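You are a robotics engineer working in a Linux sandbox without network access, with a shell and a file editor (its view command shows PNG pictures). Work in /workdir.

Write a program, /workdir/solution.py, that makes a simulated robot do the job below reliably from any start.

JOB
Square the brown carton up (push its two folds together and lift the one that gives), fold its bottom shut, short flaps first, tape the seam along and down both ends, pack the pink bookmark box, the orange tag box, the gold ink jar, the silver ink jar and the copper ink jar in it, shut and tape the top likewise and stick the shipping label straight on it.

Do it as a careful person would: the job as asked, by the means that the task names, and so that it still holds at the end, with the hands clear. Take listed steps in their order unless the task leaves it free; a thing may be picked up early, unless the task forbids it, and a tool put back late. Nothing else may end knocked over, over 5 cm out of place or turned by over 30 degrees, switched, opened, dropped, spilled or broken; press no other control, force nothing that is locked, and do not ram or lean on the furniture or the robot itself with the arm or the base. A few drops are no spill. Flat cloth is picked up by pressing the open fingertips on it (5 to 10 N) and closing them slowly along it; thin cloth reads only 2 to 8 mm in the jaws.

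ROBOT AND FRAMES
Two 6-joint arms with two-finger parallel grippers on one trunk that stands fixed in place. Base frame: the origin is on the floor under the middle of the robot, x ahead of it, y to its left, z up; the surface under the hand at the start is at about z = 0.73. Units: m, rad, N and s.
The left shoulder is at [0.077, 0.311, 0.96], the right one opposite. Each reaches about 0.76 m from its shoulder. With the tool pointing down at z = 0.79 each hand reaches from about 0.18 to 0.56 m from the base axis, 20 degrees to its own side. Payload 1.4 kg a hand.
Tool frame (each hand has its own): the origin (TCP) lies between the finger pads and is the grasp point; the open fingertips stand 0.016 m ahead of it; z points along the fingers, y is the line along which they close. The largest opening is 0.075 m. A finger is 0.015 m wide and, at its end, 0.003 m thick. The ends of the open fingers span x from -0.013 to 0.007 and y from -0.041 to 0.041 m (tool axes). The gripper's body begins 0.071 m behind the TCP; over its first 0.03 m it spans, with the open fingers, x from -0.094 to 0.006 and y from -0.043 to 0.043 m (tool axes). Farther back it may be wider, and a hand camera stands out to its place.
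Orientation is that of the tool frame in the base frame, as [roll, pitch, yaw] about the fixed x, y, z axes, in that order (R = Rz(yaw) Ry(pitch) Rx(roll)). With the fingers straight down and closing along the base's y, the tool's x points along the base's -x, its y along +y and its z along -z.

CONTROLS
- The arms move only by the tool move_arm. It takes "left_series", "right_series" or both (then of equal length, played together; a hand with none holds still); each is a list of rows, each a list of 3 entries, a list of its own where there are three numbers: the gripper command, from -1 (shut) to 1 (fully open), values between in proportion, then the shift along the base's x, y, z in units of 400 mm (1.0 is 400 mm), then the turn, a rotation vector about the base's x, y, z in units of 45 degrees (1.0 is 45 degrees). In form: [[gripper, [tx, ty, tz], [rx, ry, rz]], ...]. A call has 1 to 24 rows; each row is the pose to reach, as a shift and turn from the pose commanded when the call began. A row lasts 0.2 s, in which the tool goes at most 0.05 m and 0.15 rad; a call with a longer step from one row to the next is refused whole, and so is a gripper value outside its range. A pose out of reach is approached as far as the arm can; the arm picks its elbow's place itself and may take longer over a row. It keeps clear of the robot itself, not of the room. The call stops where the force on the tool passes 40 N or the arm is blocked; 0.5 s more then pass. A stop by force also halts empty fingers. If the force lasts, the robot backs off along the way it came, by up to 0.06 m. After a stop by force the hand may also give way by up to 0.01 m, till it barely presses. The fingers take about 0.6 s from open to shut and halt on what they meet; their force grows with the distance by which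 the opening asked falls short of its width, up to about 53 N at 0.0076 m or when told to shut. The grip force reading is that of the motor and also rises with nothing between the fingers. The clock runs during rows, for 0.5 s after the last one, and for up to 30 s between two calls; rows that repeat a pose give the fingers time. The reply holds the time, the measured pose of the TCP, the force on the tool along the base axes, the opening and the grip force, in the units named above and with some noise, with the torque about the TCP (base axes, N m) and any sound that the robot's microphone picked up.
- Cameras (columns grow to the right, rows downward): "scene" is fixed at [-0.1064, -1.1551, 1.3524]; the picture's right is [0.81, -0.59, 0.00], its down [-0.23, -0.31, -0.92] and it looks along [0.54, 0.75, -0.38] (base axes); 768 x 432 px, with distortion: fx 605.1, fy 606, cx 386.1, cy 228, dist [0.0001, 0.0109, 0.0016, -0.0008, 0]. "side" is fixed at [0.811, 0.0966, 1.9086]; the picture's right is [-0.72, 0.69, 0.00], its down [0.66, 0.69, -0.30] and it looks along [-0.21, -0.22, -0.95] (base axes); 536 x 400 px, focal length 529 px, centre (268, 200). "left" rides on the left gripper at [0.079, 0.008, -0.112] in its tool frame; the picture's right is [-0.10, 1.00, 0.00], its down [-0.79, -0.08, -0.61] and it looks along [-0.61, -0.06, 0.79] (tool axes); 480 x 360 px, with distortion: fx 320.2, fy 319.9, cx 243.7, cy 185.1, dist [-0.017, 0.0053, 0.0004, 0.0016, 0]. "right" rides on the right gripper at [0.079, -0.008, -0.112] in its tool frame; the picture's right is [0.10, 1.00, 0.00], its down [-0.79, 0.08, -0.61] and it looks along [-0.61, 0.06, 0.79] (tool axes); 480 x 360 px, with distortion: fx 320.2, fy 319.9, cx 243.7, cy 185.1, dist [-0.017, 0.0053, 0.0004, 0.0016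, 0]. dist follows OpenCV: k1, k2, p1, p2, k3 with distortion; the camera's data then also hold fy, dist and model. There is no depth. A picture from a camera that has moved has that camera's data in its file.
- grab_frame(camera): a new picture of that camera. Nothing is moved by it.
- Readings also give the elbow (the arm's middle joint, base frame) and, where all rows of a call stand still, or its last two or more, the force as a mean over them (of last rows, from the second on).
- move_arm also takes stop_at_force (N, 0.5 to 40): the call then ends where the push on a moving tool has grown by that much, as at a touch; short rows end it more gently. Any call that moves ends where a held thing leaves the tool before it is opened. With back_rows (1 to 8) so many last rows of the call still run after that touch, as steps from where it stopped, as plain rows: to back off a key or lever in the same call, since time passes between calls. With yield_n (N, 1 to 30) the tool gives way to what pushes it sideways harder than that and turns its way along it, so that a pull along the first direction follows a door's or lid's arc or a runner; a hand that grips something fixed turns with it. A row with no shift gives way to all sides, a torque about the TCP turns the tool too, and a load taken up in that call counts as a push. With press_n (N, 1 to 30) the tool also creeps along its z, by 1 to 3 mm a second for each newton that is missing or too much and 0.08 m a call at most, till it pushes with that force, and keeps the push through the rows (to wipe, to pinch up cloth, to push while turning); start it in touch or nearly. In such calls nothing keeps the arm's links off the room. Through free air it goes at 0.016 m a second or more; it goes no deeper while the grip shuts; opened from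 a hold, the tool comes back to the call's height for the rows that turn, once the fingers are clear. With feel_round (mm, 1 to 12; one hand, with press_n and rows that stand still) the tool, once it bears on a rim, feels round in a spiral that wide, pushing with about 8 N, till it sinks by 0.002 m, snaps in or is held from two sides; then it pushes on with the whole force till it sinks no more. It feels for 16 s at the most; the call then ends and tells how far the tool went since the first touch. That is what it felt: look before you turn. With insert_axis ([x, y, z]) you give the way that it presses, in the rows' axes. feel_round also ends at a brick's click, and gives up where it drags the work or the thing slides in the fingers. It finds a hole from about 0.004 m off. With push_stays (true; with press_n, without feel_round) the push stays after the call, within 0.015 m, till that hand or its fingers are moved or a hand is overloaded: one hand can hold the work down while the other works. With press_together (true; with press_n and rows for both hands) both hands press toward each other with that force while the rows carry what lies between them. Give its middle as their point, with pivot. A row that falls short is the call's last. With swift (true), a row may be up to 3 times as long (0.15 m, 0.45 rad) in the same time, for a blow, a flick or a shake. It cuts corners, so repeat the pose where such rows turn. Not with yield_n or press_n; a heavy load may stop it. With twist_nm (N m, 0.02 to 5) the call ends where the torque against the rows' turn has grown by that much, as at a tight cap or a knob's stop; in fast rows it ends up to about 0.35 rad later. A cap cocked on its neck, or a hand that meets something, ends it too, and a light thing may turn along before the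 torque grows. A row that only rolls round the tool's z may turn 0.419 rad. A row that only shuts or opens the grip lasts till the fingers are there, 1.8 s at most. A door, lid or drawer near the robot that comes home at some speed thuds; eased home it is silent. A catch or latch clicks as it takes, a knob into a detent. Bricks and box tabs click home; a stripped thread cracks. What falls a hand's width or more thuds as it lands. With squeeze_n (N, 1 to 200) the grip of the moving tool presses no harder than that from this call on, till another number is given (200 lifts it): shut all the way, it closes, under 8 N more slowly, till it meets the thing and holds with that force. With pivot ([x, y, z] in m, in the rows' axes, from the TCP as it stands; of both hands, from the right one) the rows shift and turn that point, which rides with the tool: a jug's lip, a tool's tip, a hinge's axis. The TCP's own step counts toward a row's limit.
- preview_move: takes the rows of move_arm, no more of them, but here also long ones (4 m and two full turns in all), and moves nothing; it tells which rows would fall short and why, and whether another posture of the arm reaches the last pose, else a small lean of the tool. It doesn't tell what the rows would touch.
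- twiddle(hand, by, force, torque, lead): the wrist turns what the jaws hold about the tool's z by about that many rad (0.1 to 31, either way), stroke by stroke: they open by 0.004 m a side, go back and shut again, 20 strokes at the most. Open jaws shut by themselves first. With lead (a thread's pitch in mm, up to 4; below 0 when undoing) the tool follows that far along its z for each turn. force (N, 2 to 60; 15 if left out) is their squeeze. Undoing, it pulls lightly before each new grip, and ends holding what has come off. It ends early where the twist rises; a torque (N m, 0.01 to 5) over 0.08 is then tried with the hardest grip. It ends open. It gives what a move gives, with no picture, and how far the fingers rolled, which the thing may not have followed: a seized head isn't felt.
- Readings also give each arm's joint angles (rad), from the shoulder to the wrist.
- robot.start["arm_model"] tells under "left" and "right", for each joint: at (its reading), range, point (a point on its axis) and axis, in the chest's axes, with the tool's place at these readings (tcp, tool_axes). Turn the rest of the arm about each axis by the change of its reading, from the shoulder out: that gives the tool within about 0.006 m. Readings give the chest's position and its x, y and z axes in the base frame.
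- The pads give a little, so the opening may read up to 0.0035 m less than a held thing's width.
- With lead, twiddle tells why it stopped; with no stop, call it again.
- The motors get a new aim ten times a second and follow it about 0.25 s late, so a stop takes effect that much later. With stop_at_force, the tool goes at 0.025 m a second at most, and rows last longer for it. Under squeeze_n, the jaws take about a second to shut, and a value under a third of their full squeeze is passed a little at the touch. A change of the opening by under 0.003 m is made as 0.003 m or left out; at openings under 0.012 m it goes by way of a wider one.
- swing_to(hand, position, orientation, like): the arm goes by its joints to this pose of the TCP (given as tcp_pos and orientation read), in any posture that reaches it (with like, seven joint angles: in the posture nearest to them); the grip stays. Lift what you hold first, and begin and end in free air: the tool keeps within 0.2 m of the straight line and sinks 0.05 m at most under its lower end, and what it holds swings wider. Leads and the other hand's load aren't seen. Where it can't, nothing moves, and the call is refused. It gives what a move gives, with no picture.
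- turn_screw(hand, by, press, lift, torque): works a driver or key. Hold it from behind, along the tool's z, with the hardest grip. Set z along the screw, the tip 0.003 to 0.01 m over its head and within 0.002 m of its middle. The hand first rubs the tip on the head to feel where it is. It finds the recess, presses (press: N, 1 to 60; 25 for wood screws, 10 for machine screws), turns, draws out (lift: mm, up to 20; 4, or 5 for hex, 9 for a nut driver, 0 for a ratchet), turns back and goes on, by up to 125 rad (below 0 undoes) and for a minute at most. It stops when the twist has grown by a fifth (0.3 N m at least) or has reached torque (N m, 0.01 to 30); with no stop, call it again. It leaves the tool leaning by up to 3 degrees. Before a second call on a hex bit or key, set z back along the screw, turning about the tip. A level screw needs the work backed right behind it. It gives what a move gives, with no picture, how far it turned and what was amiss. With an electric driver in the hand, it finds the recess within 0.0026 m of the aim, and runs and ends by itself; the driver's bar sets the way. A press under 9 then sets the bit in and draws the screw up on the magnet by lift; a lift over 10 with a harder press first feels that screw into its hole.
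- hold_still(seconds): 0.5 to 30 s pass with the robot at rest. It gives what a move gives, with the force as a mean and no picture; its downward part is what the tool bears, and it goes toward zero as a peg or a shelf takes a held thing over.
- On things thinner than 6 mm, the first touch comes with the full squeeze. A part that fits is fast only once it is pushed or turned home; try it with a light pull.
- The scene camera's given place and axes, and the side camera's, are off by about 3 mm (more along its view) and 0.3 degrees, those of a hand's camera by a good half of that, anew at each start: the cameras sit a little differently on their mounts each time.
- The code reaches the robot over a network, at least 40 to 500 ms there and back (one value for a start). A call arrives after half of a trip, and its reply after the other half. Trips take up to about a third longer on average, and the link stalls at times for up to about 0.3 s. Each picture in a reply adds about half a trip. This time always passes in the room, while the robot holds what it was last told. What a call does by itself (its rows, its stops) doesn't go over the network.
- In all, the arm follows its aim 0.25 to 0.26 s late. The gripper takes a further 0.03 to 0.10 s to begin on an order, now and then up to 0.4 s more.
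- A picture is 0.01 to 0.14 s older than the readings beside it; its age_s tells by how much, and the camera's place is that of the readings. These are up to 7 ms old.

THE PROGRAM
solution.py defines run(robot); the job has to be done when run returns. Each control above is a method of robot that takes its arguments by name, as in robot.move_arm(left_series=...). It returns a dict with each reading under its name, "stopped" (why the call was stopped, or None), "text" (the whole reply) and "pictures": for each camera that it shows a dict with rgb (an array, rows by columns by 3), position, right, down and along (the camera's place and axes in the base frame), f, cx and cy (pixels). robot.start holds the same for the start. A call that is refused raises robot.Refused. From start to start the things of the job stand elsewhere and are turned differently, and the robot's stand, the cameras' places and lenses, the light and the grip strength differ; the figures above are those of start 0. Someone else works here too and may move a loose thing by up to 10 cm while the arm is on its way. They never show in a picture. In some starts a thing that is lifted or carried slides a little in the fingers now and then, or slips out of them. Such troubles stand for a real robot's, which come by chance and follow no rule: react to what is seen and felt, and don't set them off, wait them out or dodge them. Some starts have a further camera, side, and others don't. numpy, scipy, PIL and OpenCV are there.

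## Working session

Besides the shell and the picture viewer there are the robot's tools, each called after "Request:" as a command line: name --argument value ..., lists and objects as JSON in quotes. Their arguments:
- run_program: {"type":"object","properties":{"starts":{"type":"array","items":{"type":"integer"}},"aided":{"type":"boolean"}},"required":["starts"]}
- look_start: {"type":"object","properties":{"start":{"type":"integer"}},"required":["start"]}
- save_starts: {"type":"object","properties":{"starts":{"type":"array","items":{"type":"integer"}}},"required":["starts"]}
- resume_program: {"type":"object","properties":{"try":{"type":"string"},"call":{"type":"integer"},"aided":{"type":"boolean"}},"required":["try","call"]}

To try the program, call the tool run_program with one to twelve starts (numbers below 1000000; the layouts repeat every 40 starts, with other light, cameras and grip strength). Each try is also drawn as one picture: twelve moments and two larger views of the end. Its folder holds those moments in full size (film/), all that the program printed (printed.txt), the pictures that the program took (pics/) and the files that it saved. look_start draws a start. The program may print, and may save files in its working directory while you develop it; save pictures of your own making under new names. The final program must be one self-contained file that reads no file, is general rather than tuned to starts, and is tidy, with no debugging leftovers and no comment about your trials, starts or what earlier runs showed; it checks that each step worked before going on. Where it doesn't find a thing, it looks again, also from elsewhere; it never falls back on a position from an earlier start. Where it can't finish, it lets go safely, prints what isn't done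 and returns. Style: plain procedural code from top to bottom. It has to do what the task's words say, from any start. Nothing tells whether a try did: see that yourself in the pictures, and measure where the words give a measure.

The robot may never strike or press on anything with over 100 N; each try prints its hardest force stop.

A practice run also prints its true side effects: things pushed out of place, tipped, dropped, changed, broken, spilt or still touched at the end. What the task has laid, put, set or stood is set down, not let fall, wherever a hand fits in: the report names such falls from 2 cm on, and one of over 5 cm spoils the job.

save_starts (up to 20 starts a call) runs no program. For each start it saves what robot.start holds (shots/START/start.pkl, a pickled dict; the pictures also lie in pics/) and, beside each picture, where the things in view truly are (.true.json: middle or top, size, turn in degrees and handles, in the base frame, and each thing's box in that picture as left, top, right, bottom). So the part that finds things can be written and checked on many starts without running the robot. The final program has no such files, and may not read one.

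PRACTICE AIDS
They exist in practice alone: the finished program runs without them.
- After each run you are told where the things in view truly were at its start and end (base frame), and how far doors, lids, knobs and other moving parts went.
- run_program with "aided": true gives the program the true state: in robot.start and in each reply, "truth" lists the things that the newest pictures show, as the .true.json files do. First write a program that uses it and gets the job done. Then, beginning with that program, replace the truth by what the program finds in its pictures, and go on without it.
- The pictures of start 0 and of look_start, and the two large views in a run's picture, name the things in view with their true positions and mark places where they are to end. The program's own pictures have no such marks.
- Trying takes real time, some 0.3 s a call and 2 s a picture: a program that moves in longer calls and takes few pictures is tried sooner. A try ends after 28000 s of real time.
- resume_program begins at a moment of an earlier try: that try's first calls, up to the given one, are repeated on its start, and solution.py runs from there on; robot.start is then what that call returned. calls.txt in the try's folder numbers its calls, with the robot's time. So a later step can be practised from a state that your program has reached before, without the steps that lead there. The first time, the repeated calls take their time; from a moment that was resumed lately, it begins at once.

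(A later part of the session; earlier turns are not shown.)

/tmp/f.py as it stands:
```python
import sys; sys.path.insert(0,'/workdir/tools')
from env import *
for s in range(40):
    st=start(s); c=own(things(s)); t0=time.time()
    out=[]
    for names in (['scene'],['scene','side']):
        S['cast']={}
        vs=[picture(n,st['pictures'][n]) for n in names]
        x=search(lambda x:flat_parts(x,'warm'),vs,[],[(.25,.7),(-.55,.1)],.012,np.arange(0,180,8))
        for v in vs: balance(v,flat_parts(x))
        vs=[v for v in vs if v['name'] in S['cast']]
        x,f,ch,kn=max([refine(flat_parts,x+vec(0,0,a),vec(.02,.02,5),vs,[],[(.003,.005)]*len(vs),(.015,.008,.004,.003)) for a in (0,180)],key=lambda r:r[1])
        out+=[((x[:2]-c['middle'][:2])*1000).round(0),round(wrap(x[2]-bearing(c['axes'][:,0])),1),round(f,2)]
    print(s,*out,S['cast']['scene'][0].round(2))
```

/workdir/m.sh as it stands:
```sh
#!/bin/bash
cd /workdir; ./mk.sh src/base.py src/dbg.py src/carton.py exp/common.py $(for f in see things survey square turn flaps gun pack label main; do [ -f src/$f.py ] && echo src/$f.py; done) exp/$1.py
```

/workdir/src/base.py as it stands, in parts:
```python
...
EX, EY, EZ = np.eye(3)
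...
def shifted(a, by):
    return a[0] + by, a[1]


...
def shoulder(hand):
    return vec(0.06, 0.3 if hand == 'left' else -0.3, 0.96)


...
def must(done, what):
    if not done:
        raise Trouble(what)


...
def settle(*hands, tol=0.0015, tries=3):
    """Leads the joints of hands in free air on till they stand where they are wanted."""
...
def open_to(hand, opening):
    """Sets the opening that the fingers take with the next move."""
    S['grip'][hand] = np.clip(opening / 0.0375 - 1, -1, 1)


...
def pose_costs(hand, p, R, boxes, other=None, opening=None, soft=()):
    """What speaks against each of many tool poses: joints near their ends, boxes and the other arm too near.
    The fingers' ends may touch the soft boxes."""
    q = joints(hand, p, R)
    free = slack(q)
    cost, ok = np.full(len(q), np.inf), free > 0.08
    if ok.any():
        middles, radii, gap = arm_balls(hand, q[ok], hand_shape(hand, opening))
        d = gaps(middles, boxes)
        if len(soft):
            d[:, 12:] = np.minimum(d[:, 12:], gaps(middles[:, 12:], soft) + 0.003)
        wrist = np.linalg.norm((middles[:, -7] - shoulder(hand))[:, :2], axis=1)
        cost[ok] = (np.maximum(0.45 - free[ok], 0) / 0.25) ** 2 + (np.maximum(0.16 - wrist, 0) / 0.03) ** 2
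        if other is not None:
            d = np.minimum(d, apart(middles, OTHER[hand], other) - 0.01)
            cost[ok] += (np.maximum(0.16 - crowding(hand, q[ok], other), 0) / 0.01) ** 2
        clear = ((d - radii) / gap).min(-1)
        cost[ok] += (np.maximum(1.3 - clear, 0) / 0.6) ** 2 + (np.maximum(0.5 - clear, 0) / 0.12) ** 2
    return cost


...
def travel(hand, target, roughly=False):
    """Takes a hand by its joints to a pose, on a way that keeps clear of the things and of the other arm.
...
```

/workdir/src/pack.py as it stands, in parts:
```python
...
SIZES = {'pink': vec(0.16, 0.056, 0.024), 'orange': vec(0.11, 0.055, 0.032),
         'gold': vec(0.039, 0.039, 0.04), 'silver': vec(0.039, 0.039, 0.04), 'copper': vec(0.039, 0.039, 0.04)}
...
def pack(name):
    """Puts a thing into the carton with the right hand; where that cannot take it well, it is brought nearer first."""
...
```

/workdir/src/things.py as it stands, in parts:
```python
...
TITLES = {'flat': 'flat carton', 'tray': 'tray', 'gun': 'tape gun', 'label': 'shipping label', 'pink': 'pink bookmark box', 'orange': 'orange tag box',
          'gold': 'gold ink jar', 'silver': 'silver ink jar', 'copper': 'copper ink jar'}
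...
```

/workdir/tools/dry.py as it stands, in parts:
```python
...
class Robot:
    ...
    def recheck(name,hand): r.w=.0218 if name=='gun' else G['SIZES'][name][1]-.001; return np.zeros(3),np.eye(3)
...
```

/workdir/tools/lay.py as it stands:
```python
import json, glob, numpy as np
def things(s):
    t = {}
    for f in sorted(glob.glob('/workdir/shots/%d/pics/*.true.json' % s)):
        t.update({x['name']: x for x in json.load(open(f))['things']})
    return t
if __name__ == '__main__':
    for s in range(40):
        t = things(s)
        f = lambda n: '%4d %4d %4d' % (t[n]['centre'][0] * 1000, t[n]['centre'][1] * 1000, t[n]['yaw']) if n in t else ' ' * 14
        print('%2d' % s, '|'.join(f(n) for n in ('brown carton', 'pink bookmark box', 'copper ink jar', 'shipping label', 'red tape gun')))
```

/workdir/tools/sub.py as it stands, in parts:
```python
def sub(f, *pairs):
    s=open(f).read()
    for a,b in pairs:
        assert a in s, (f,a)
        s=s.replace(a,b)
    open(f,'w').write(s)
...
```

```bash
cd /workdir && cat src/flaps.py src/gun.py
```

```text
# ---------------------------------------------------------------- folding the flaps

def bent(c, flaps, angle):
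    angles = c['flaps'].copy()
    angles[list(flaps)] = angle
    return dict(c, flaps=angles)


def squared(c, k):
    """The carton once it is square, the wall of flap k having kept its middle."""
    s = dict(c, opened=90.0)
    return moved(s, by=hinge(c, k)[0] - hinge(s, k)[0])


def tuck_way(hand, c, k, steps, sweep):
    """The easiest way to take flap k between the fingers and fold it through steps of flap angle, hand angle and opening.
    Gives the poses, the first two of which lead to the flap, and the point of the outer finger that bears on it."""
    s, other = squared(c, k), S['want'][OTHER[hand]]
    at, reach, normal = flap_frame(s, k, 0)
    axis, along = cross(normal, reach), hinge(s, k)[1]
    spots = [0.054 * reach + along * side for side in np.linspace(-1, 1, 9) * (0.052 if k % 2 else 0.08)]
    p0, R0 = [np.concatenate(part) for part in zip(*[pinches(spot, normal, 0)['poses'] for spot in spots])]
    keep = R0[..., 2] @ reach < -0.3
    p0, R0 = p0[keep], R0[keep]
    corner = np.where(R0[..., 0] @ reach < 0, 0.007, -0.004)[:, None] * EX + 0.016 * EZ
    ahead = (R0 @ corner[..., None])[..., 0]
    now = rot(EZ, bearing(hinge(c, k)[1]) - bearing(along)) @ rot(axis, c['flaps'][k])
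    way = [(at + (p0 - ahead + back * (0.04 * reach - 0.015 * R0[..., 2])) @ now.T, now @ R0) for back in (1, 0)]
    costs = [pose_costs(hand, p, R, obstacles('carton') + plates(c), other, 0.04) for p, R in way]
    for flap, angle, opening in steps:
        p = at + (p0 + CARD / 2 * normal) @ rot(axis, flap).T - (ahead + opening / 2 * normal) @ rot(axis, angle).T
        way.append((p, rot(axis, angle) @ R0))
        rest = [b for i, b in enumerate(plates(s)) if i != 4 + k]
        costs.append(pose_costs(hand, *way[-1], obstacles('carton'), other, opening, soft=rest))
    costs.append(pose_costs(hand, *way[-1], obstacles('carton') + sweep, None, opening))
    i = (np.max(costs, 0) + 0.1 * np.sum(costs, 0)).argmin()
    log('tuck', k, 'cost %.1f' % np.array(costs)[:, i].max(), np.array(costs)[:, i].round(0))
    return [(p[i], R[i]) for p, R in way], corner[i], np.sign(R0[i][:, 1] @ normal) * EY


def tuck(hand, k, last, sweep=()):
    """Bends a flap in between the fingers, then opens them and pushes it on to its last angle with the outer one."""
    c, most = S['carton'], 68 if k in (0, 2) else 57
    held = [(a, a, CARD) for a in np.linspace(c['flaps'][k], most, 5)]
    pushed = [(a, a - back, opening) for a, back, opening in zip(np.linspace(most, 84 if k % 2 else 77, 5)[1:], (8, 22, 38, 55), (0.012, 0.019, 0.027, 0.035))]
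    pushed += [((85 + last) / 2, 20, 0.035), (last, 15, 0.035)] if k % 2 else [(last, 12, 0.035)]
    (near, start, *way), corner, outer = tuck_way(hand, c, k, held + pushed, list(sweep))
    open_to(hand, 0.04)
    travel(hand, near)
    settle(hand, tries=1)
    go(hand, start, step=0.02)
    must(grip(hand, 0, rows=4, squeeze_n=40) > 0.001, 'the fingers missed the flap')
    must(go(hand, way[0] + (-(3 if k % 2 else 5.5) * EZ,), *way[1:5], turn=0.08), 'the flap does not fold')
    log('   held lag %.0f' % (1000 * lag(hand)))
    for (angle, _, opening), pose in zip(pushed, way[5:]):
        open_to(hand, opening)
        S['point'][hand] = corner + opening / 2 * outer
        go(hand, pose + (-(4 if k % 2 else 6) / np.sin(np.radians(angle)) * EZ,), step=0.01, turn=0.08, rest=0)
        settle(hand, tol=0.004, tries=2)
    must(lag(hand) < 0.018, 'the flap does not fold')
    note_carton(bent(squared(c, k), [k], last))
    return way[-2]


def leave_flap(hand, k, above):
    S['trim'][hand] *= 0
    out = hinge(S['carton'], k)[2]
    go(hand, shifted(above, 0.004 * EZ) + (0 * EZ,), shifted(above, 0.03 * EZ + 0.005 * out), step=0.008)
    S['point'][hand] = TIP
    withdraw(hand, (hinge(S['carton'], k)[0][2] + 0.1 - tip(hand)[2]) * EZ + 0.01 * out)
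    note_carton(bent(S['carton'], [k], 0.55 * S['carton']['flaps'][k] - 5))


def crease(k):
    """Pushes a short flap into the carton and pinches it against its wall, so that it stays down."""
    c = S['carton']
    at, along, out, end = hinge(c, k)
    p, R = [np.concatenate(part) for part in zip(*[pinches(at + along * side, out, 0)['poses'] for side in np.arange(-0.045, 0.046, 0.015)])]
    p, R = p[R[..., 2] @ end < -0.7] - 0.016 * R[R[..., 2] @ end < -0.7][..., 2], R[R[..., 2] @ end < -0.7]
    steps = [(0.07, 0.008, 0.075), (0.025, 0.008, 0.075), (0, 0.016, 0.075), (-0.032, 0.02, 0.075), (-0.032, 0.012, 0.045), (-0.032, 0.004, 0.02), (-0.032, 0.003, 0.006)]
    boxes = obstacles('carton') + [b for i, b in enumerate(plates(c)) if i not in (4 + k, k % 4)]
    costs = [pose_costs('right', p + height * end - inward * out, R, boxes, None, opening) for height, inward, opening in steps]
    i = (np.max(costs, 0) + 0.1 * np.sum(costs, 0)).argmin()
    log('crease', k, 'cost %.1f' % np.array(costs)[:, i].max(), np.array(costs)[:, i].round(0))
    way = [(p[i] + height * end - inward * out, R[i]) for height, inward, _ in steps]
    open_to('right', 0.075)
    travel('right', way[0])
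    settle('right', tries=1)
    S['point']['right'] = vec(0.001, -0.038 * np.sign(R[i][:, 1] @ out), 0.016)
    go('right', way[1], way[2] + (-3 * EZ,), way[3] + (-4 * EZ,), step=0.01)
    for j in (4, 5, 6):
        open_to('right', steps[j][2])
        go('right', way[j] + (-2 * EZ,), step=0.005, rest=2)
    for j in (5, 4, 3):
        open_to('right', steps[j][2])
        go('right', way[j], step=0.005)
    go('right', way[2] + (0 * EZ,), way[1], step=0.006)
    go('right', way[0])
    S['point']['right'] = TIP
    note_carton(bent(c, [k], 88))


def seam(c, end):
    """The middle of the shut end's outer face and the direction along it, away from the left arm."""
    u = c['axes'][:, 0]
    return (hinge(c, 4 * end)[0] + hinge(c, 4 * end + 2)[0]) / 2 + CARD / 2 * EZ, u * np.sign(u @ (c['middle'] - shoulder('left')))


def press_pose(end, height, back=0.075):
    """The left hand over the near end of the seam, a finger on either side of it."""
    middle, along = seam(S['carton'], end)
    return tip_at(middle - back * along + height * EZ, frame(along - EZ, -EZ), FACE)


def press_flaps(end):
    """The left hand's open fingers, one on each long flap, press both shut and stay there."""
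    open_to('left', 0.075)
    travel('left', press_pose(end, 0.075))
    settle('left', tries=2)
    S['point']['left'] = FACE
    aside, bias = 0.004 * cross(EZ, seam(S['carton'], end)[1]), np.zeros(3)
    for height, opening, force in ((0.045, 0.075, 0), (0.03, 0.075, 1.5), (0.018, 0.068, 3.5), (0.008, 0.058, 5.5), (0, 0.05, 8), (0, 0.05, 13)):
        open_to('left', opening)
        p, R = shifted(press_pose(end, height), aside)
        go('left', (p + bias, R, -force * EZ), step=0.01)
        miss = p + R @ FACE - tip('left')
        bias = np.clip(bias + 0.6 * miss, -0.015, 0.015) * vec(1, 1, 0)
        log('   press', height, (-1000 * miss @ shaft(S['carton'])[0]).round(0))
    must(np.linalg.norm(miss) < 0.028, 'the long flaps do not go down')
    note_carton(bent(S['carton'], range(4 * end, 4 * end + 4), 90))


def bear(hand, spots, force, others, sweep=()):
    """Presses down on the easiest of some spots of the carton, clear of the other arm at these joint angles."""
    p, R = [np.concatenate(part) for part in zip(*[touching(spot, tool_axes(), -EZ) for spot in spots])]
    boxes = obstacles('carton') + list(sweep)
    cost = np.max([pose_costs(hand, p, R, boxes, q, 0, plates(S['carton'])) for q in others], 0) + 3 * (1 + R[:, 2, 2]) ** 2
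    cost += pose_costs(hand, p + 0.04 * EZ, R, boxes) + (give(hand, p, R, force * EZ) / 0.05) ** 2
    hold = p[cost.argmin()], R[cost.argmin()]
    log('bear', hand, 'cost %.1f' % cost.min())
    S['point'][hand], S['grip'][hand] = TIP, -1
    travel(hand, shifted(hold, 0.035 * EZ))
    settle(hand, tries=1)
    go(hand, shifted(hold, 0.004 * EZ), step=0.01, rest=0)
    go(hand, hold + (-force * EZ,))


def lift_off(hand, by=0.03 * EZ):
    go(hand, shifted(goal(hand), by) + (0 * EZ,), step=0.01)
    S['point'][hand] = TIP


def sweep_of(k):
    return [plates(bent(S['carton'], [k], a))[4 + k] for a in (0, 20, 35, 50, 65, 80)]


def fold_flaps(end):
    """The near short flap is creased so that it stays down; the right hand holds the far one, then the first long one, while the left folds on."""
    c = S['carton']
    along = seam(c, end)[1]
    across = cross(EZ, along)
    near, far = sorted((4 * end + 1, 4 * end + 3), key=lambda k: hinge(c, k)[0] @ along)
    second, first = sorted((4 * end, 4 * end + 2), key=lambda k: hinge(c, k)[0] @ across)
    if c['flaps'][[first, second]].max() < 25:
        if c['flaps'][near] < 45:
            leave_flap('right', near, tuck('right', near, 120))
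            see_carton()
        crease(near)
        stand(end, 1.4)
        mark('creased')
        above = tuck('right', far, 98, sweep_of(first))
        see_carton()
    if c['flaps'][[first, second]].min() < 38:
        above_first = tuck('left', first, 86)
        if S['push']['right'].any():
            leave_flap('right', far, above)
        note_carton(bent(S['carton'], [near, far], 90))
        see_carton()
        middle = seam(S['carton'], end)[0]
        bear('right', [middle + s * along + 0.028 * across for s in (0.03, 0.055, 0.08)], 9, [S['want']['left'], joints('left', *press_pose(end, 0.075))], sweep_of(second))
        leave_flap('left', first, above_first)
        note_carton(bent(S['carton'], [first], 90))
        see_carton()
        mark('first')
        leave_flap('left', second, tuck('left', second, 86))
        see_carton()
    press_flaps(end)
    if S['push']['right'].any():
        lift_off('right')
    see_carton()
    views = [picture('scene'), picture('right')]
    angles = [flap_angle(S['carton'], k, views) for k in (first, second)]
    log('long flaps', angles)
    if min(angles) < 72:
        note_carton(bent(S['carton'], [first, second], np.array(angles)))
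        raise Trouble('a long flap has sprung up')


# ---------------------------------------------------------------- the tape gun

ROLLER, ROLLER_RADIUS = vec(0.104, -0.051, 0), 0.012
GUN_BALLS = np.array([[0, 0, 0, 0.056], [0.104, -0.051, 0.013, 0.014], [0.104, -0.051, -0.013, 0.014], [0.08, -0.035, 0, 0.024]]
                     + [[x, -0.025, 0, 0.018] for x in (-0.125, -0.15, -0.175)])


def lying_gun(x):
    """The gun's frame: the roll's middle, x along the handle to the nose, z along the roll's axis."""
    return placed(x, TABLE + 0.029)


def gun_hold(side, slant, spot=-0.08):
    """The tool's pose on the handle, in the gun's frame; its camera is toward the nose where side is 1."""
    R = rot(EY, -slant) @ frame(-EZ, side * EX)
    return tip_at(vec(spot, -0.025, -0.016), R)


def gun_at(roller, toward, lean):
    """The gun in use: its handle leans from upright by lean, toward the wall where the tape begins."""
    G = rot(cross(toward, EZ), lean) @ np.stack([-EZ, toward, cross(toward, EZ)], 1)
    return roller - G @ ROLLER, G


def beyond(outer, inner):
    """The frame in which inner is the pose that outer is in the base frame."""
    R = outer[1] @ inner[1].T
    return outer[0] - R @ inner[0], R


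def grasp_gun(hold):
    """Takes the gun by its handle and lifts it a little."""
    for k in range(4):
        must(k < 3, 'the tape gun keeps moving')
        open_to('right', 0.05)
        travel('right', shifted(within(lying_gun(S['at']['gun']), hold), 0.055 * EZ))
        settle('right', tries=1)
        if recheck('gun', 'right'):
            break
    start = within(lying_gun(S['at']['gun']), hold)
    go('right', shifted(start, 0.015 * EZ), step=0.02)
    go('right', start, step=0.005)
    settle('right', tries=1)
    must(0.015 < grip('right', 0, rows=5, squeeze_n=200) < 0.028, 'the fingers missed the tape gun')
    S['hold'], S['taken']['right'] = beyond((np.zeros(3), np.eye(3)), hold), ('gun', start)
    S['held']['right'] = np.c_[S['hold'][0] + GUN_BALLS[:, :3] @ S['hold'][1].T, GUN_BALLS[:, 3]]
    S['load']['right'] = np.r_[S['hold'][0] + S['hold'][1] @ vec(-0.01, -0.015, 0), 4.5]
    S['things'].pop('gun')
    must(go('right', shifted(start, 0.04 * EZ), step=0.015), 'the tape gun slipped from the fingers')


def drop_gun(x):
    """Lays the gun down at a place and turn."""
    end = beyond(lying_gun(x), S['hold'])
    travel('right', shifted(end, 0.04 * EZ))
    go('right', shifted(end, 0.012 * EZ), step=0.02)
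    S['load']['right'] = np.zeros(4)
    go('right', end, step=0.004)
    grip('right', 0.05)
    let_off('right')
    go('right', shifted(end, 0.055 * EZ))
    note('gun', x)


def shift_gun(x):
    """Brings the gun to a place and turn, unless it lies about there."""
    for _ in range(3):
        if np.linalg.norm((S['at']['gun'] - x)[:2]) < 0.02 and abs(wrap(S['at']['gun'][2] - x[2])) < 8:
            return
        holds = [(abs(slant - 22) / 30, gun_hold(side, slant)) for side in (-1, 1) for slant in (0, 12, 22, 32)]
        way, cost = easiest('right', [(extra, [shifted(within(lying_gun(at), hold), rise * EZ) + (hold,) for at in (S['at']['gun'], x) for rise in (0.005, 0.055)])
                                      for extra, hold in holds], obstacles('gun')[1:], 0.05)
        log('shift gun', 'cost %.1f' % cost, way[0][2][1][:, 0].round(2))
        grasp_gun(way[0][2])
        drop_gun(x)
        recheck('gun', 'right')
    raise Trouble('the tape gun does not come to lie where it should')


def gun_rest():
    """Where the gun lies between its uses, so that it can be taken the right way round for taping."""
    return vec(max(0.45, S['edge'] + 0.08), min(-0.56, bench()[0][1] - 0.31), 45)


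def roller_to(place, lean, force, **kw):
    along = seam(S['carton'], 0)[1]
    if not go('right', beyond(gun_at(place, along, lean), S['hold']) + (force,), **kw):
        raise Trouble('the tape gun was stopped')
    return tip('right') - place


def roll_face(start, ahead, into, stations, edge=1.0, fall=0.0):
    """Rolls along a face of the carton through stations of distance, lean and force, following the face where it is felt.
    From the distance edge on it creeps till the roller sinks round the corner by fall, and gives the start on the next face."""
    level = 0
    for gone, lean, force in stations:
        sunk = roller_to(start + gone * ahead + level * into, lean, force * into, step=0.012) @ into
        log('     off %.0f level %.0f sunk %.0f' % (1000 * gone, 1000 * level, 1000 * sunk), 'miss', (1000 * (tip('right') - start - gone * ahead - level * into) @ shaft(S['carton'])[0]).round(0), 'F', (S['last']['right_wrist_force'] @ shaft(S['carton'])[0]).round(0))
        if gone < edge:
            must(sunk < 0.025, 'the tape gun has left the carton')
            level += np.sign(sunk) * np.clip(abs(sunk) - 0.003, 0, 0.008)
        elif sunk > fall:
            return start + ahead * ((tip('right') - start) @ ahead) + (level + ROLLER_RADIUS) * into
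    must(gone < edge, 'the tape gun did not come round the carton\'s edge')
    return start + gone * ahead + level * into


def creep(start, lean, force):
    return [(start + 0.0045 * i, lean, force) for i in range(13)]


def tape(end):
    """One stroke: up the far wall, along the seam and down the near wall, where the tape is torn off."""
    grasp_gun(gun_hold(1, 22))
    (middle, along), S['heard'] = seam(S['carton'], end), ''
    S['point']['right'] = S['hold'][0] + S['hold'][1] @ ROLLER
    start = middle + (LONG / 2 + CARD + ROLLER_RADIUS) * along - 0.055 * EZ
    travel('right', beyond(gun_at(start + 0.045 * along + 0.06 * EZ, along, 0), S['hold']))
    roller_to(start + 0.03 * along - 0.006 * EZ, -10, 0 * EZ, step=0.02)
    settle('right', tries=1)
    roller_to(start + 0.01 * along - 0.004 * EZ, -10, 0 * EZ, step=0.008, rest=0)
    start = roll_face(start, EZ, -along, [(0.004, -10, 5), (0.019, -10, 5), (0.034, -10, 5)] + creep(0.041, -8, 2.5), 0.04, 0.015)
    start = roll_face(start, -along, -EZ, [(0.01, -3, 5), (0.016, 0, 8), (0.035, 8, 8), (0.07, 10, 8), (0.113, 12, 8)])
    lift_off('left', 0.03 * EZ - 0.01 * along)
    stroke = [beyond(gun_at(middle - s * along + z * EZ, along, lean), S['hold']) for s, z, lean in ((0, 0.012, 12), (0.06, 0.012, 32), (0.12, 0.012, 50), (0.13, -0.06, 54))]
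    bear('left', [middle + s * along + 0.055 * cross(EZ, along) for s in (-0.045, -0.03, -0.015)], 16, [joints('right', *pose) for pose in stroke])
    mark('steady')
    start = roll_face(start, -along, -EZ, [(0.03, 23, 8), (0.06, 35, 8), (0.085, 45, 7)] + creep(0.094, 47, 4), 0.096, 0.007)
    for depth, lean in ((0.009, 50), (0.015, 53), (0.025, 54), (0.037, 54), (0.05, 54)):
        miss = roller_to(start - depth * EZ, lean, 5 * along, step=0.012)
        log('     near', depth, (1000 * miss @ shaft(S['carton'])[0]).round(0), 'F', (S['last']['right_wrist_force'] @ shaft(S['carton'])[0]).round(0))
    start = start - depth * EZ
    roller_to(start - 0.004 * along, 54, 0 * EZ, rest=0)
    roller_to(start - 0.05 * along + 0.015 * EZ, 54, 0 * EZ, step=0.008)
    go('right', shifted(goal('right'), 0.09 * EZ))
    lift_off('left')
    S['point']['right'] = TIP
    log('heard', S['heard'].replace('None', ''))
    park('left')
    drop_gun(gun_rest())


def tape_shows(view, at, across):
    """Whether a strip as wide as the tape stands out by its hue near a place on the carton; None where the view does not show that place."""
    points = at + np.arange(-24, 25)[:, None] * 0.002 * across
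    hue = np.where(in_sight(view, points, []), sample(view['hues'], pixels(view, points[None])[0])[0].sum(1), np.nan)
    rises = np.array([[np.mean(hue[m + side * np.arange(5, 10)] - hue[m + side * np.arange(14, 19)]) for side in (-1, 1)] for m in range(18, 31)])
    return np.abs(rises).min(1).max() > 0.18 if np.isfinite(rises).all() else None


def check_tape(end):
    """Looks at both ends of the carton, each with the nearer hand."""
    (middle, along), views = seam(S['carton'], end), []
    across = cross(EZ, along)
    for hand, out in (('right', along), ('left', -along)):
        S['grip'][hand] = -1
        aim_camera(hand, middle + LONG / 2 * out - 0.02 * EZ, -out - 0.8 * EZ, 0.27)
        views.append(picture(hand))
        park(hand)
        wall = [tape_shows(views[-1], middle + (LONG / 2 + CARD) * out - depth * EZ, across) for depth in (0.018, 0.032)]
        log('  tape wall', hand, wall)
        must(False not in wall, 'the tape does not run down both ends')
    top = [tape_shows(view, middle + s * along, across) for view in views for s in np.linspace(-0.09, 0.09, 7)]
    log('  tape top', top)
    must(top.count(True) >= top.count(False), 'the tape does not cover the seam')


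def seal(end):
    """Folds the end that is up shut and tapes it."""
    flaps = range(4 * end, 4 * end + 4)
    if S['carton']['flaps'][flaps].max() < 25:
        shift_gun(gun_rest())
    else:
        view_carton(flaps)
    stand(end, 1.2)
    fold_flaps(end)
    mark('shut')
    tape(end)
    view_carton()
    park('left')
    check_tape(end)
```

```bash
cd /workdir && cat src/pack.py src/label.py src/main.py
```

```text
# ---------------------------------------------------------------- packing

SIZES = {'pink': vec(0.16, 0.056, 0.024), 'orange': vec(0.11, 0.055, 0.032),
         'gold': vec(0.039, 0.039, 0.04), 'silver': vec(0.039, 0.039, 0.04), 'copper': vec(0.039, 0.039, 0.04)}
JARS = ('gold', 'silver', 'copper')
# Where each thing goes: along the seam, across it and above the floor. The near end stays free for its flap to be creased.
BERTHS = {'pink': vec(0.02, 0.039, 0), 'orange': vec(0.05, -0.026, 0),
          'gold': vec(0.078, 0.033, 0.024), 'silver': vec(0.034, 0.033, 0.024), 'copper': vec(0.066, -0.026, 0.032)}
FLOOR = TABLE + 2 * CARD


def item_holds(name, leans, rolls=(0,), offsets=(0,)):
    """Tool poses on a thing, in its own frame; the hand leans toward its camera, which is on the thing's -x side."""
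    depth = SIZES[name][2] / 2 - (0.016 if name == 'pink' else 0.019)
    holds = [tip_at(vec(offset, 0, depth + 0.02 * abs(np.sin(np.radians(roll)))), rot(EX, roll) @ rot(EY, -lean) @ frame(-EZ, -EX))
             for lean in leans for roll in rolls for offset in offsets]
    return np.array([h[0] for h in holds]), np.array([h[1] for h in holds])


def spins(name):
    """The turns about the upright that leave a thing as it is."""
    return np.array([rot(EZ, a) for a in range(0, 360, 15 if name in JARS else 180)])


def lift_costs(hand, name, place, axes, holds):
    """For each hold and each spin, the tool's pose on a thing that stands at a place, and what speaks against it."""
    A = axes @ spins(name)
    p, R = place + np.einsum('sij,hj->hsi', A, holds[0]), A[None] @ holds[1][:, None]
    flat, opening = (p.reshape(-1, 3), R.reshape(-1, 3, 3)), min(SIZES[name][1] + 0.022, 0.075)
    cost = sum(pose_costs(hand, flat[0] + rise * EZ, flat[1], obstacles(name)[1:], None, opening) for rise in (0.003, 0.06))
    cost = cost + 300 * np.maximum(TABLE + 0.035 - (flat[0] + flat[1] @ vec(0.079, 0, -0.115))[:, 2], 0)
    return p, R, cost.reshape(p.shape[:2])


def shaft(c):
    """The open carton's walls and flaps as thick blocks, with the axes along and across its seam."""
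    along = seam(c, 1)[1]
    A, high = np.stack([along, cross(EZ, along), EZ], 1), (TALL + FLAP) / 2
    middle = c['middle'] * vec(1, 1, 0) + (TABLE + high) * EZ
    return A, [box(middle + side * (half + 0.1) * A[:, i], A, np.r_[np.roll([0.1, 0.3], i), high]) for i, half in enumerate((LONG / 2, WIDE / 2)) for side in (-1, 1)]


def berth_ways(name, holds):
    """For each hold, the easiest way out of the carton from the thing's berth: its cost and the tool's poses."""
    c = S['carton']
    A, walls = shaft(c)
    size, best = SIZES[name], [(np.inf, None)] * len(holds[0])
    foot = c['middle'] * vec(1, 1, 0) + FLOOR * EZ + A @ BERTHS[name]
    shape, packed = hand_shape('right', size[1] + 0.004)[16:], [S['things'][n][0] for n in SIZES if n != name and n in S['things']]
    rises = np.linspace(0, FLOOR + TALL + FLAP + 0.008 - foot[2], 12)
    for roll, yaw in [(roll * np.sign(BERTHS[name][1]), yaw) for roll in (5, 10, 15, 20, 25) for yaw in ((-8, 0, 8) if name in JARS else (0,))]:
        B = A @ rot(EX, roll) @ rot(EZ, yaw)
        middle = foot + (np.abs(B[2]) @ size / 2) * EZ - np.sin(np.radians(roll)) * size[2] / 2 * A[:, 1]
        for slant, lean in ((0, 0), (0.3, 0), (0, 12)):
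            turn = np.array([rot(cross(foot - shoulder('right'), EZ), np.interp(rise, [0.075, 0.18], [0, lean])) @ B for rise in rises])
            R = turn[:, None] @ holds[1]
            p = middle + holds[0] @ turn.swapaxes(1, 2) + rises[:, None, None] * (EZ * (1 - slant) + slant * R[0, :, :, 2] / R[0, :, 2:, 2])
            q = joints('right', p, R)
            middles, radii, _ = arm_balls('right', q, shape)
            clear = (np.minimum(gaps(middles, walls + obstacles('carton', *SIZES)), gaps(middles, packed + walls[:1]) + 0.012) - radii).min((0, 2))
            cost = (np.maximum(0.016 - clear, 0) / 0.004) ** 2 + (np.maximum(0.2 - slack(q).min(0), 0) / 0.1) ** 2 + (roll / 25) ** 2 + lean / 50
            cost[slack(q).min(0) < 0.04] = np.inf
            best = [min(old, (cost[i], list(zip(p[:, i], R[:, i]))), key=lambda b: b[0]) for i, old in enumerate(best)]
    return best


def packing_holds(name):
    return item_holds(name, range(-6, 49, 3)) if name in JARS else item_holds(name, range(0, 41, 4), offsets=(-0.015, 0, 0.015))


def surface(place, axes, size):
    """The height of what a thing would stand on there, or None if it is not all on the table or all in the tray."""
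    feet = place + np.array([[x, y, 0] for x in (-0.5, 0, 0.5) for y in (-0.5, 0.5)]) * size @ axes.T
    middle, tray, half = S['things']['tray'][0]
    inside = (half[:2] - np.abs((feet - middle) @ tray)[:, :2]).min(1)
    if inside.min() > 0.016:
        return TABLE + 0.004
    if inside.max() < -0.01 and feet[:, 0].min() > S['edge'] + 0.008:
        return TABLE


def relay_plan(hand, name, goodness):
    """Where a hand had best put a thing for the right one to pack it: cost, the tool's poses at both places, and the thing's new place and turn."""
    place, axes, half = S['things'][name][0]
    if name in JARS:
        holds = item_holds(name, range(0, 55, 9))
    else:
        holds = item_holds(name, range(-30, 51, 10), (-14, -7, 0, 7, 14) if name == 'orange' else (-6, 0, 6), (0,) if name == 'orange' else (-0.025, 0, 0.025))
    p, R, take = lift_costs(hand, name, place, axes, holds)
    take += (4 * (holds[1][:, 2, 1] / 0.24) ** 2 + 30 * np.abs((holds[0] + holds[1] @ TIP)[:, 0]))[:, None]
    if take.min() > 40:
        return np.inf, hand, None, None, None
    others, spots = [b for n, boxes in S['things'].items() if n not in (name, 'tray') for b in boxes], []
    for x in np.arange(0.27, 0.56, 0.02):
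        for y in np.arange(-0.12, 0.16, 0.02):
            for yaw in (0,) if name in JARS else range(-30, 91, 15):
                A = rot(EZ, yaw)
                z = surface(vec(x, y, 0), A, 2 * half)
                if z and gaps(vec(x, y, z + half[2]) + np.linspace(-1, 1, 5)[:, None] * (half[0] - half[1]) * A[:, 0], others).min() > half[1] + 0.018:
                    reach = [np.linalg.norm((vec(x, y, 0) - shoulder(h))[:2]) for h in HANDS]
                    spots.append((max((reach[0] - 0.03) * (hand == 'left'), reach[1], 0.4) + 0.0003 * abs(yaw - 20), vec(x, y, z + half[2]), A))
    best, spots = (np.inf, hand, None, None, None), sorted(spots, key=lambda s: s[0])
    for _, spot, A in spots[:60:5 if name in JARS else 2]:
        p2, R2, put = lift_costs(hand, name, spot, A, holds)
        i = (take.min(1) + put.min(1)).argmin()
        cost = take[i].min() + put[i].min() + (lift_costs('right', name, spot, A, packing_holds(name))[2].min(1) + goodness).min()
        if cost < best[0]:
            best = cost, hand, (p[i, take[i].argmin()], R[i, take[i].argmin()]), (p2[i, put[i].argmin()], R2[i, put[i].argmin()]), vec(*spot[:2], bearing(A[:, 0]))
    return best


def pick(hand, name, at):
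    """Takes a thing up with the tool at this pose."""
    open_to(hand, min(SIZES[name][1] + 0.022, 0.075))
    travel(hand, shifted(at, 0.05 * EZ))
    settle(hand, tries=2)
    off = recheck(name, hand)
    must(off, 'the %s was moved' % TITLES[name])
    at, (place, axes, half) = within(off, at), S['things'][name][0]
    go(hand, shifted(at, 0.022 * EZ), step=0.015, rest=0)
    go(hand, at, step=0.006)
    settle(hand, tries=1)
    must(abs(grip(hand, 0, rows=5, squeeze_n=25) - SIZES[name][1] + 0.001) < 0.005, 'the fingers missed the %s' % TITLES[name])
    del S['things'][name]
    line = place + np.linspace(-1, 1, 5)[:, None] * (half[0] - half[1]) * axes[:, 0]
    S['held'][hand] = np.c_[(line - at[0]) @ at[1], np.full(5, half[2])]
    S['load'][hand], S['taken'][hand] = vec(0, 0, 0.016, 0.8), (name, at)
    must(go(hand, shifted(at, 0.06 * EZ), step=0.015), 'the %s slipped from the fingers' % TITLES[name])


def release(hand, name, at, opening):
    S['load'][hand] = np.zeros(4)
    go(hand, shifted(at, -0.002 * EZ), step=0.004)
    must(width(hand) > SIZES[name][1] - 0.01, 'the %s slipped from the fingers' % TITLES[name])
    grip(hand, SIZES[name][1] + opening)
    let_off(hand)


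def pack(name):
    """Puts a thing into the carton with the right hand; where that cannot take it well, it is brought nearer first."""
    if name not in S['things']:
        seek(name, [picture(camera) for camera in S['fixed']])
    view_carton()
    park('left')
    holds = packing_holds(name)
    ways = berth_ways(name, holds)
    goodness = np.array([w[0] for w in ways])
    p, R, cost = lift_costs('right', name, *S['things'][name][0][:2], holds)
    if (cost.min(1) + goodness).min() > goodness.min() + 1.5:
        total, hand, take, put, spot = min((relay_plan(hand, name, goodness) for hand in HANDS), key=lambda relay: relay[0])
        log('relay', hand[0] + name, 'cost %.1f' % (total - goodness.min()), spot)
        if total < (cost.min(1) + goodness).min() + 2:
            park('right')
            pick(hand, name, take)
            travel(hand, shifted(put, 0.05 * EZ))
            go(hand, shifted(put, 0.012 * EZ), step=0.015)
            settle(hand, tries=1)
            release(hand, name, put, 0.02)
            go(hand, shifted(put, 0.05 * EZ), step=0.02)
            note(name, spot)
            park('left')
            p, R, cost = lift_costs('right', name, *S['things'][name][0][:2], holds)
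    i, j = np.unravel_index((cost + goodness[:, None]).argmin(), cost.shape)
    way = ways[i][1]
    log('pack', name, 'cost %.1f %.1f' % (cost[i, j], goodness[i]))
    must(cost[i, j] + goodness[i] < 60, 'the %s is out of reach' % TITLES[name])
    pick('right', name, (p[i, j], R[i, j]))
    travel('right', way[-1])
    settle('right', tries=2)
    go('right', *way[-2:5:-1], step=0.015)
    settle('right', tries=1)
    go('right', *way[5:0:-1], step=0.012)
    release('right', name, way[0], 0.009)
    go('right', *way[1:], step=0.012)
    S['packed'].append(name)
    A = shaft(S['carton'])[0]
    note(name, vec(*(S['carton']['middle'] + A @ BERTHS[name])[:2], bearing(A[:, 0])), FLOOR - TABLE + BERTHS[name][2])
    t = truth().get(NAMES[name])
    log('packed', name, t and ((1000 * (t['centre'] - S['carton']['middle']) @ A).round(0), t['centre'][2], t['tilt'], wrap(t['yaw'] - bearing(A[:, 0]), 180)))


# ---------------------------------------------------------------- the label

LABEL, BITE = vec(0.1, 0.076, 0), 0.015


def label_hold(place, axes, hold, tilt, by=(0, 0, 0)):
    """The tool's pose on the near end of a label that lies at a place."""
    return tip_at(place + axes @ (vec(BITE - LABEL[0] / 2, 0, 0) + by), axes @ rot(EY, tilt) @ hold)


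def label_berth():
    middle, along = seam(S['carton'], 1)
    across = cross(EZ, along)
    return middle + 0.028 * across, np.stack([along, across, EZ], 1)


def take_label():
    """The left hand draws the label off its feeder, with a hold in which it can also lay it on the carton."""
    park('right')
    view_carton()
    seek('label', [look_down(S['at']['label'], hand='left')])
    fed, berth = placed(S['at']['label'], TABLE + 0.075), label_berth()
    holds = [rot(EZ, yaw) @ frame(EX, side * EY) for yaw in range(-40, 41, 10) for side in (-1, 1)]
    ways = [(abs(hold[1, 2]), [label_hold(*fed, hold, 12, (back, 0, 0)) + (hold,) for back in (-0.05, -0.004)]
             + [label_hold(*berth, hold, tilt, (0, 0, up)) + (hold,) for tilt, up in ((12, 0.06), (25, 0.008))]) for hold in holds]
    way, cost = easiest('left', ways, obstacles(), 0.01)
    hold = S['bite'] = way[0][2]
    log('label', 'cost %.1f' % cost, hold[:, 2], hold[:, 0])
    open_to('left', 0.03)
    travel('left', way[0][:2])
    settle('left')
    go('left', label_hold(*fed, hold, 12), step=0.01)
    settle('left', tries=2)
    grip('left', 0, rows=4, squeeze_n=200)
    go('left', *[label_hold(*fed, hold, 12, by) for by in ((-0.02, 0, 0.004), (-0.06, 0, 0.015))], step=0.006)
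    go('left', label_hold(*fed, hold, 12, (-0.11, 0, 0.05)), step=0.012)
    must(width('left') > 0.00005, 'the fingers missed the label')


def lay_label():
    """The left hand lays the label on the carton, and lets go of it once the right one holds it down."""
    berth, hold = label_berth(), S['bite']
    must(width('left') > 0.00005, 'the label is not in the fingers')
    S['held']['left'] = np.array([[x, 0, z, 0.02] for x in (-0.02, 0.02) for z in (0.04, 0.085)])
    travel('left', label_hold(*berth, hold, 12, (0, 0, 0.08)))
    settle('left')
    mark('over')
    for tilt, by in ((12, (0.004, 0, 0.045)), (12, (0.003, 0, 0.025)), (18, (0.001, 0, 0.012)), (25, (0, 0, 0.004))):
        go('left', label_hold(*berth, hold, tilt, by), step=0.006)
    let_off('left')
    settle('left', tries=1)
    bear('right', [berth[0] + 0.02 * berth[1][:, 0]], 6, [S['want']['left']])
    open_to('left', 0.012)
    go('left', label_hold(*berth, hold, 25, (0, 0, 0.009)), rest=3)
    go('left', label_hold(*berth, hold, 25, (-0.05, 0, 0.01)), step=0.005)
    go('left', label_hold(*berth, hold, 25, (-0.07, 0, 0.04)))
    park('left')
    lift_off('right')


def find_label():
    """The place and axes of the label on the carton."""
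    place, axes = label_berth()
    aim_camera('right', place - 0.02 * axes[:, 1], -EZ, 0.3)
    views = [picture('right')]

    def make(x):
        return [part(placed(x, place[2]), np.zeros(3), LABEL / 2 + 0.0002, 'white')]

    guesses = search(make, views, [], place, (0.06, 0.06), 0.008, bearing(axes[:, 0]) + np.arange(-40, 41, 8), 2) + [vec(*place[:2], bearing(axes[:, 0]))]
    x, found = max([refine(make, x, vec(0.02, 0.02, 10), views, [], slops(views), (0.01, 0.006, 0.004, 0.003))[:2] for x in guesses], key=lambda fit: fit[1])
    log('  label', x, place, bearing(axes[:, 0]), 'found %.2f' % found, error('label', x))
    must(found > 0.35, 'the label is not on the carton')
    return placed(x, place[2])


def rub_label():
    """Strokes the label from its middle outward with the right fingertips."""
    place, axes = find_label()
    ends = [place + axes @ (LABEL * vec(a, b, 0) / 2 * 0.8) for a, b in ((-1, 0), (-1, 1), (1, 1), (1, 0), (1, -1), (-1, -1))]
    cost = np.max([pose_costs('right', *touching(at + rise * EZ, tool_axes(), -EZ), obstacles('carton'), None, 0, plates(S['carton']))
                   for at in ends for rise in (0, 0.02)], 0) + 3 * (1 + tool_axes()[:, 2, 2]) ** 2
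    R = tool_axes()[cost.argmin()]
    log('rub', 'cost %.1f' % cost.min())
    travel('right', touching(place + 0.03 * EZ, R, -EZ))
    for at in ends:
        start = (2 * place + at) / 3 - 0.3 * (at - place) @ axes[:, 0] * axes[:, 0]
        go('right', touching(start + 0.015 * EZ, R, -EZ), touching(start + 0.003 * EZ, R, -EZ), touching(start, R, -EZ) + (-5 * EZ,),
           touching(at, R, -EZ), touching(at + 0.015 * EZ, R, -EZ) + (0 * EZ,), step=0.01, rest=0)
    lift_off('right')
    see_carton(free='right')
    askew = wrap(bearing(find_label()[1][:, 0]) - bearing(S['carton']['axes'][:, 0]), 180)
    if abs(askew) > 10:
        print('Not done: the label is stuck on %.0f degrees askew.' % abs(askew))


# ---------------------------------------------------------------- the job

def let_go():
    """Puts back what the hands hold, frees them from the carton and parks them."""
    for hand in HANDS[::-1]:
        S['point'][hand] = TIP
        name, at = S['taken'].get(hand, (None, None))
        if name is None or width(hand) < 0.01:
            let_off(hand)
            name = None
            grip(hand, min(width(hand) + 0.015, 0.075) if width(hand) > 0.001 else 0, squeeze_n=200)
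        rise = 0.03
        if 'carton' in S and np.linalg.norm((tip(hand) - S['carton']['middle'])[:2]) < 0.2:
            rise = max(corners(plates(S['carton']))[:, 2].max() + 0.03 - tip(hand)[2], 0.03)
        try:
            withdraw(hand, rise * EZ)
        except Trouble:
            push(**{hand: 0 * EZ})
        if name:
            travel(hand, shifted(at, 0.04 * EZ))
            go(hand, at, step=0.008)
            grip(hand, min(width(hand) + 0.02, 0.075))
            let_off(hand)
            go(hand, shifted(at, 0.05 * EZ))
            note(name, S['at'][name])
    for hand in HANDS:
        park(hand)


def put_gun_back():
    if 'gun' not in S['things']:
        seek('gun', [picture(name) for name in S['fixed']])
    shift_gun(S['home'])
    for hand in HANDS:
        park(hand)


STEPS = ([('finding the things', survey, ()), ('squaring the carton up', square_up, ()), ('standing it on its top', stand, (0,)),
          ('shutting and taping the bottom', seal, (0,)), ('turning the carton over', stand, (1,))]
         + [('packing the ' + TITLES[name], pack, (name,)) for name in SIZES]
         + [('shutting and taping the top', seal, (1,)), ('taking the label', take_label, ()), ('laying the label on', lay_label, ()),
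            ('rubbing the label on', rub_label, ()), ('putting the tape gun back', put_gun_back, ())])


def attempt(what, step, arguments):
    """Tries a step up to four times, letting go after each failure. Tells whether it was done."""
    for _ in range(TRIES):
        try:
            log('STEP', what, S.get('n'), S['last'].get('t'))
            step(*arguments)
            mark(what)
            return True
        except (Trouble, S['robot'].Refused) as trouble:
            print('While %s: %s.' % (what, trouble))
            log('TROUBLE', S.get('n'), trouble)
        try:
            let_go()
        except (Trouble, S['robot'].Refused) as trouble:
            print('While letting go: %s.' % trouble)
    return False


def work(steps):
    for i, step in enumerate(steps):
        if not attempt(*step):
            print('Not done: %s.' % '; '.join(what for what, _, _ in steps[i:]))
            return
    print('The carton is packed, taped and labelled.')
```

```bash
cd /workdir && cat tools/sub.py && cat > /tmp/e7.py <<'EOF'
exec(open('tools/sub.py').read())
sub('src/base.py',
("""        cost[ok] = (np.maximum(0.45 - free[ok], 0) / 0.25) ** 2 + (np.maximum(0.16 - wrist, 0) / 0.03) ** 2
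""", """        cost[ok] = (np.maximum(0.45 - free[ok], 0) / 0.25) ** 2 + (np.maximum(0.16 - wrist, 0) / 0.03) ** 2
        cost[ok] += (np.maximum(0.16 - np.linalg.norm(middles[:, -20:-10] - shoulder(hand), axis=-1).min(-1), 0) / 0.02) ** 2
"""))
sub('src/pack.py',
("""    open_to(hand, min(SIZES[name][1] + 0.022, 0.075))
    travel(hand, shifted(at, 0.05 * EZ))
    settle(hand, tries=2)
    off = recheck(name, hand)
    must(off, 'the %s was moved' % TITLES[name])
""", """    open_to(hand, min(SIZES[name][1] + 0.022, 0.075))
    travel(hand, shifted(at, 0.05 * EZ))
    settle(hand, tries=2)
    off = recheck(name, hand)
    must(off, 'the %s was moved' % TITLES[name])
"""))
EOF
python3 /tmp/e7.py; ./m.sh full; cat tools/dry.py | head -80
```

```text
def sub(f, *pairs):
    s=open(f).read()
    for a,b in pairs:
        assert a in s, (f,a)
        s=s.replace(a,b)
    open(f,'w').write(s)
def cut(f, a, b, new):
    s=open(f).read(); i=s.index(a); j=s.index(b,i+1) if b else len(s)
    open(f,'w').write(s[:i]+new+s[j:])
"""dry.py layouts...: plays solution.py with an ideal arm and ideal eyes to find errors and reach problems"""
import sys, os, pickle, copy, io, re, time, numpy as np, contextlib
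from scipy.spatial.transform import Rotation as Ro
sys.path.insert(0, '/workdir/tools')
os.makedirs('/tmp/dry%d'%os.getpid(), exist_ok=True); os.chdir('/tmp/dry%d'%os.getpid())
from lay import things
LAY=pickle.load(open('/workdir/v/layouts.pkl','rb'))
class Robot:
    class Refused(Exception): pass
    def __init__(s, n):
        s.start = pickle.load(open('/workdir/shots/%d/start.pkl' % n, 'rb')); s.n = 0
        s.now = copy.deepcopy({k: v for k, v in s.start.items() if k != 'pictures'})
    def reply(s):
        s.n += 1
        return dict(s.now, stopped=None, text='', pictures={})
    def move_arm(s, **k):
        s.now=dict(s.now)
        for h in ('left', 'right'):
            rows = k.get(h + '_series')
            if not rows: continue
            assert 1 <= len(rows) <= 24
            p,R=G['forward'](h,G['S']['want'][h]); s.now[h+'_tcp_pos']=list(p); s.now[h+'_orientation']=list(Ro.from_matrix(R).as_euler('xyz'))
            s.now[h + '_gripper_width'] = max(s.w, (rows[-1][0] + 1) * .0375); n = len(rows)
        s.now['t'] += .2 * n + .5
        return s.reply()
    def hold_still(s, seconds): return s.reply()
    def grab_frame(s, camera): return dict(s.reply(), pictures={camera: s.start['pictures']['scene']})
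def one(n, show):
    global G
    G={}; exec(compile(open(os.environ.get('SOL','/workdir/solution.py')).read(),'solution.py','exec'),G); S=G['S']; r=Robot(n); r.w=.003; L=LAY[n]; lines=[]
    G['log']=lambda *a: lines.append(' '.join(map(str,a))); G['trace']=G['mark']=G['dump']=lambda *a: None
    def survey():
        for h in G['HANDS']: G['park'](h)
        G['note_carton'](G['flat_carton'](L['flat']))
        for k in ('tray','gun','label','pink','orange','gold','silver','copper'): G['note'](k,L[k])
        S['edge'],S['home']=L['edge'],L['gun']; S['own']=S['carton']
        G['fence']()
    G['STEPS'][0]=('survey',survey,())
    G['picture']=lambda name: None
    G['see_flat']=lambda views: S['carton']['opened']<5
    def see(loose=(),free=None):
        if not S['taken']: r.w=.003
        G['note_carton'](G['level'](S['carton'])); return 0
    G['flap_angle']=lambda c,k,v: c['flaps'][k]
    G['see_carton']=see; G['tape_shows']=lambda *a: True; G['find_label']=G['label_berth']
    def recheck(name,hand): r.w=.0218 if name=='gun' else G['SIZES'][name][1]-.001; return np.zeros(3),np.eye(3)
    G['recheck']=recheck; G['seek']=lambda name,views: G['note'](name,S['at'][name]); G['fit_thing']=lambda name,x,views,rise=0:(x,2)
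    lo=G['let_off']
    def let_off(h): lo(h); r.w=.003
    G['let_off']=let_off
    rt=G['roller_to']
    def roller_to(place,lean,force,**kw):
        d=rt(place,lean,force,**kw); f=np.linalg.norm(force)
        if min(abs(f-2.5),abs(f-4))<.01:
            S['creep']=S.get('creep',0)+1
            if S['creep']%6==0: return d+.008*force/f
        return d
    G['roller_to']=roller_to; G['TRIES']=1
    for k,v in PATCH.items(): exec(v,G)
    out=io.StringIO(); t0=time.time()
    with contextlib.redirect_stdout(out): G['run'](r)
    costs=[]
    for l in lines:
        m=re.match(r'(.*?) ?cost ([-0-9. inf]*[0-9f])',l)
        if m: costs.append((m.group(1).split(' ')[0][:2]+''.join(m.group(1).split(' ')[1:2])[:2],max(float(x) for x in m.group(2).split())))
        m=re.match(r'travel (.)\w+ (-[0-9.]+)',l)
        if m and float(m.group(2))<-.004: costs.append(('TR'+m.group(1),-1000*float(m.group(2))))
    print('%2d'%n,'%dc %ds %.0fs'%(r.n,r.now['t'],time.time()-t0),' '.join('%s:%.0f'%c for c in costs if c[1]>LIM),out.getvalue().split('Not done')[0].replace('The carton is packed, taped and labelled.','').replace('\n',' '),flush=True)
    if show: open('/tmp/drylog.txt','w').write('\n'.join(lines))
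LIM=float(os.environ.get('LIM',4)); PATCH={'a':os.environ['PATCH']} if 'PATCH' in os.environ else {}
if __name__=='__main__':
    ns=[int(a) for a in sys.argv[1:]]
    for n in ns: one(n,len(ns)==1)
```

```bash
cd /workdir && sed -i 's/middles\[:, -20:-10\] - shoulder/middles[:, 64:86] - shoulder/' src/base.py && ./m.sh full && (OMP_NUM_THREADS=1 LIM=5 python3 tools/dry.py 12 3 26 8 & OMP_NUM_THREADS=1 LIM=5 python3 tools/dry.py 31 37 17 4; wait)
```

```text
31 181c 313s 4s  While shutting and taping the bottom: the tape gun did not come round the carton's edge. 
12 181c 322s 4s tu3:6 While shutting and taping the bottom: the tape gun did not come round the carton's edge. 
37 182c 315s 5s tu3:6 While shutting and taping the bottom: the tape gun did not come round the carton's edge. 
 3 181c 310s 5s tu3:5 While shutting and taping the bottom: the tape gun did not come round the carton's edge. 
17 171c 297s 4s sq30:6 tu3:5 While shutting and taping the bottom: the tape gun did not come round the carton's edge. 
26 191c 334s 5s sl:13 tu3:5 While shutting and taping the bottom: the tape gun did not come round the carton's edge. 
 4 179c 310s 5s tu3:5 While shutting and taping the bottom: the tape gun did not come round the carton's edge. 
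 8 180c 318s 5s tu3:6 While shutting and taping the bottom: the tape gun did not come round the carton's edge. 
```

```bash
cd /workdir && sed -i 's/return d+.008\*force\/f/return d+.016*force\/f/' tools/dry.py && (OMP_NUM_THREADS=1 LIM=6 python3 tools/dry.py 12 3 26 8 & OMP_NUM_THREADS=1 LIM=6 python3 tools/dry.py 31 37 17 4; wait)
```

```text
31 239c 444s 11s clri:8 TRl:41 TRl:36 While turning the carton over: the left arm finds no free way. While letting go: the left arm finds no free way. 
12 240c 451s 13s clri:8 TRl:41 TRl:36 While turning the carton over: the left arm finds no free way. While letting go: the left arm finds no free way. 
37 241c 445s 11s clri:8 TRl:41 TRl:36 While turning the carton over: the left arm finds no free way. While letting go: the left arm finds no free way. 
 3 241c 441s 12s clri:8 TRl:41 TRl:37 While turning the carton over: the left arm finds no free way. While letting go: the left arm finds no free way. 
17 231c 427s 9s clri:9 TRl:36 TRl:35 While turning the carton over: the left arm finds no free way. While letting go: the left arm finds no free way. 
26 250c 461s 11s sl:13 clri:8 TRl:41 TRl:37 While turning the carton over: the left arm finds no free way. While letting go: the left arm finds no free way. 
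 4 238c 437s 10s clri:8 TRl:41 TRl:37 While turning the carton over: the left arm finds no free way. While letting go: the left arm finds no free way. 
 8 239c 447s 9s clri:8 TRl:41 TRl:36 While turning the carton over: the left arm finds no free way. While letting go: the left arm finds no free way. 
```

```bash
cd /workdir && OMP_NUM_THREADS=1 LIM=6 python3 tools/dry.py 12; tail -22 /tmp/drylog.txt
```

```text
12 240c 451s 10s clri:8 TRl:41 TRl:36 While turning the carton over: the left arm finds no free way. While letting go: the left arm finds no free way. 
travel left 0.033 [0.063 0.068]
  tape wall left [True, True]
  tape top [True, True, True, True, True, True, True, True, True, True, True, True, True, True]
STEP turning the carton over None 378.0000000000003
aim left 0.0 [ 0.23 -0.77 -0.59] 0.44
travel left 0.033 [0.068 0.063]
clasp left cost 4.0
clasp right cost 7.9
travel left -0.0 [0.063 0.019]
travel right 0.003 [0.068 0.022]
aim left 0.0 [ 0.23 -0.77 -0.59] 0.44
travel left 0.008 [0.024 0.061]
round cost 1.8 [2]
travel right 0.003 [0.024 0.017]
aim left 0.0 [ 0.23 -0.77 -0.59] 0.44
travel left 0.031 [0.06  0.064]
round cost 0.0 [0]
travel right 0.001 [0.028 0.023]
aim left 0.0 [ 0.29 -0.77 -0.57] 0.44
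travel left -0.041 [0.004 0.004]
TROUBLE None the left arm finds no free way
travel left -0.036 [0.004 0.068]
```

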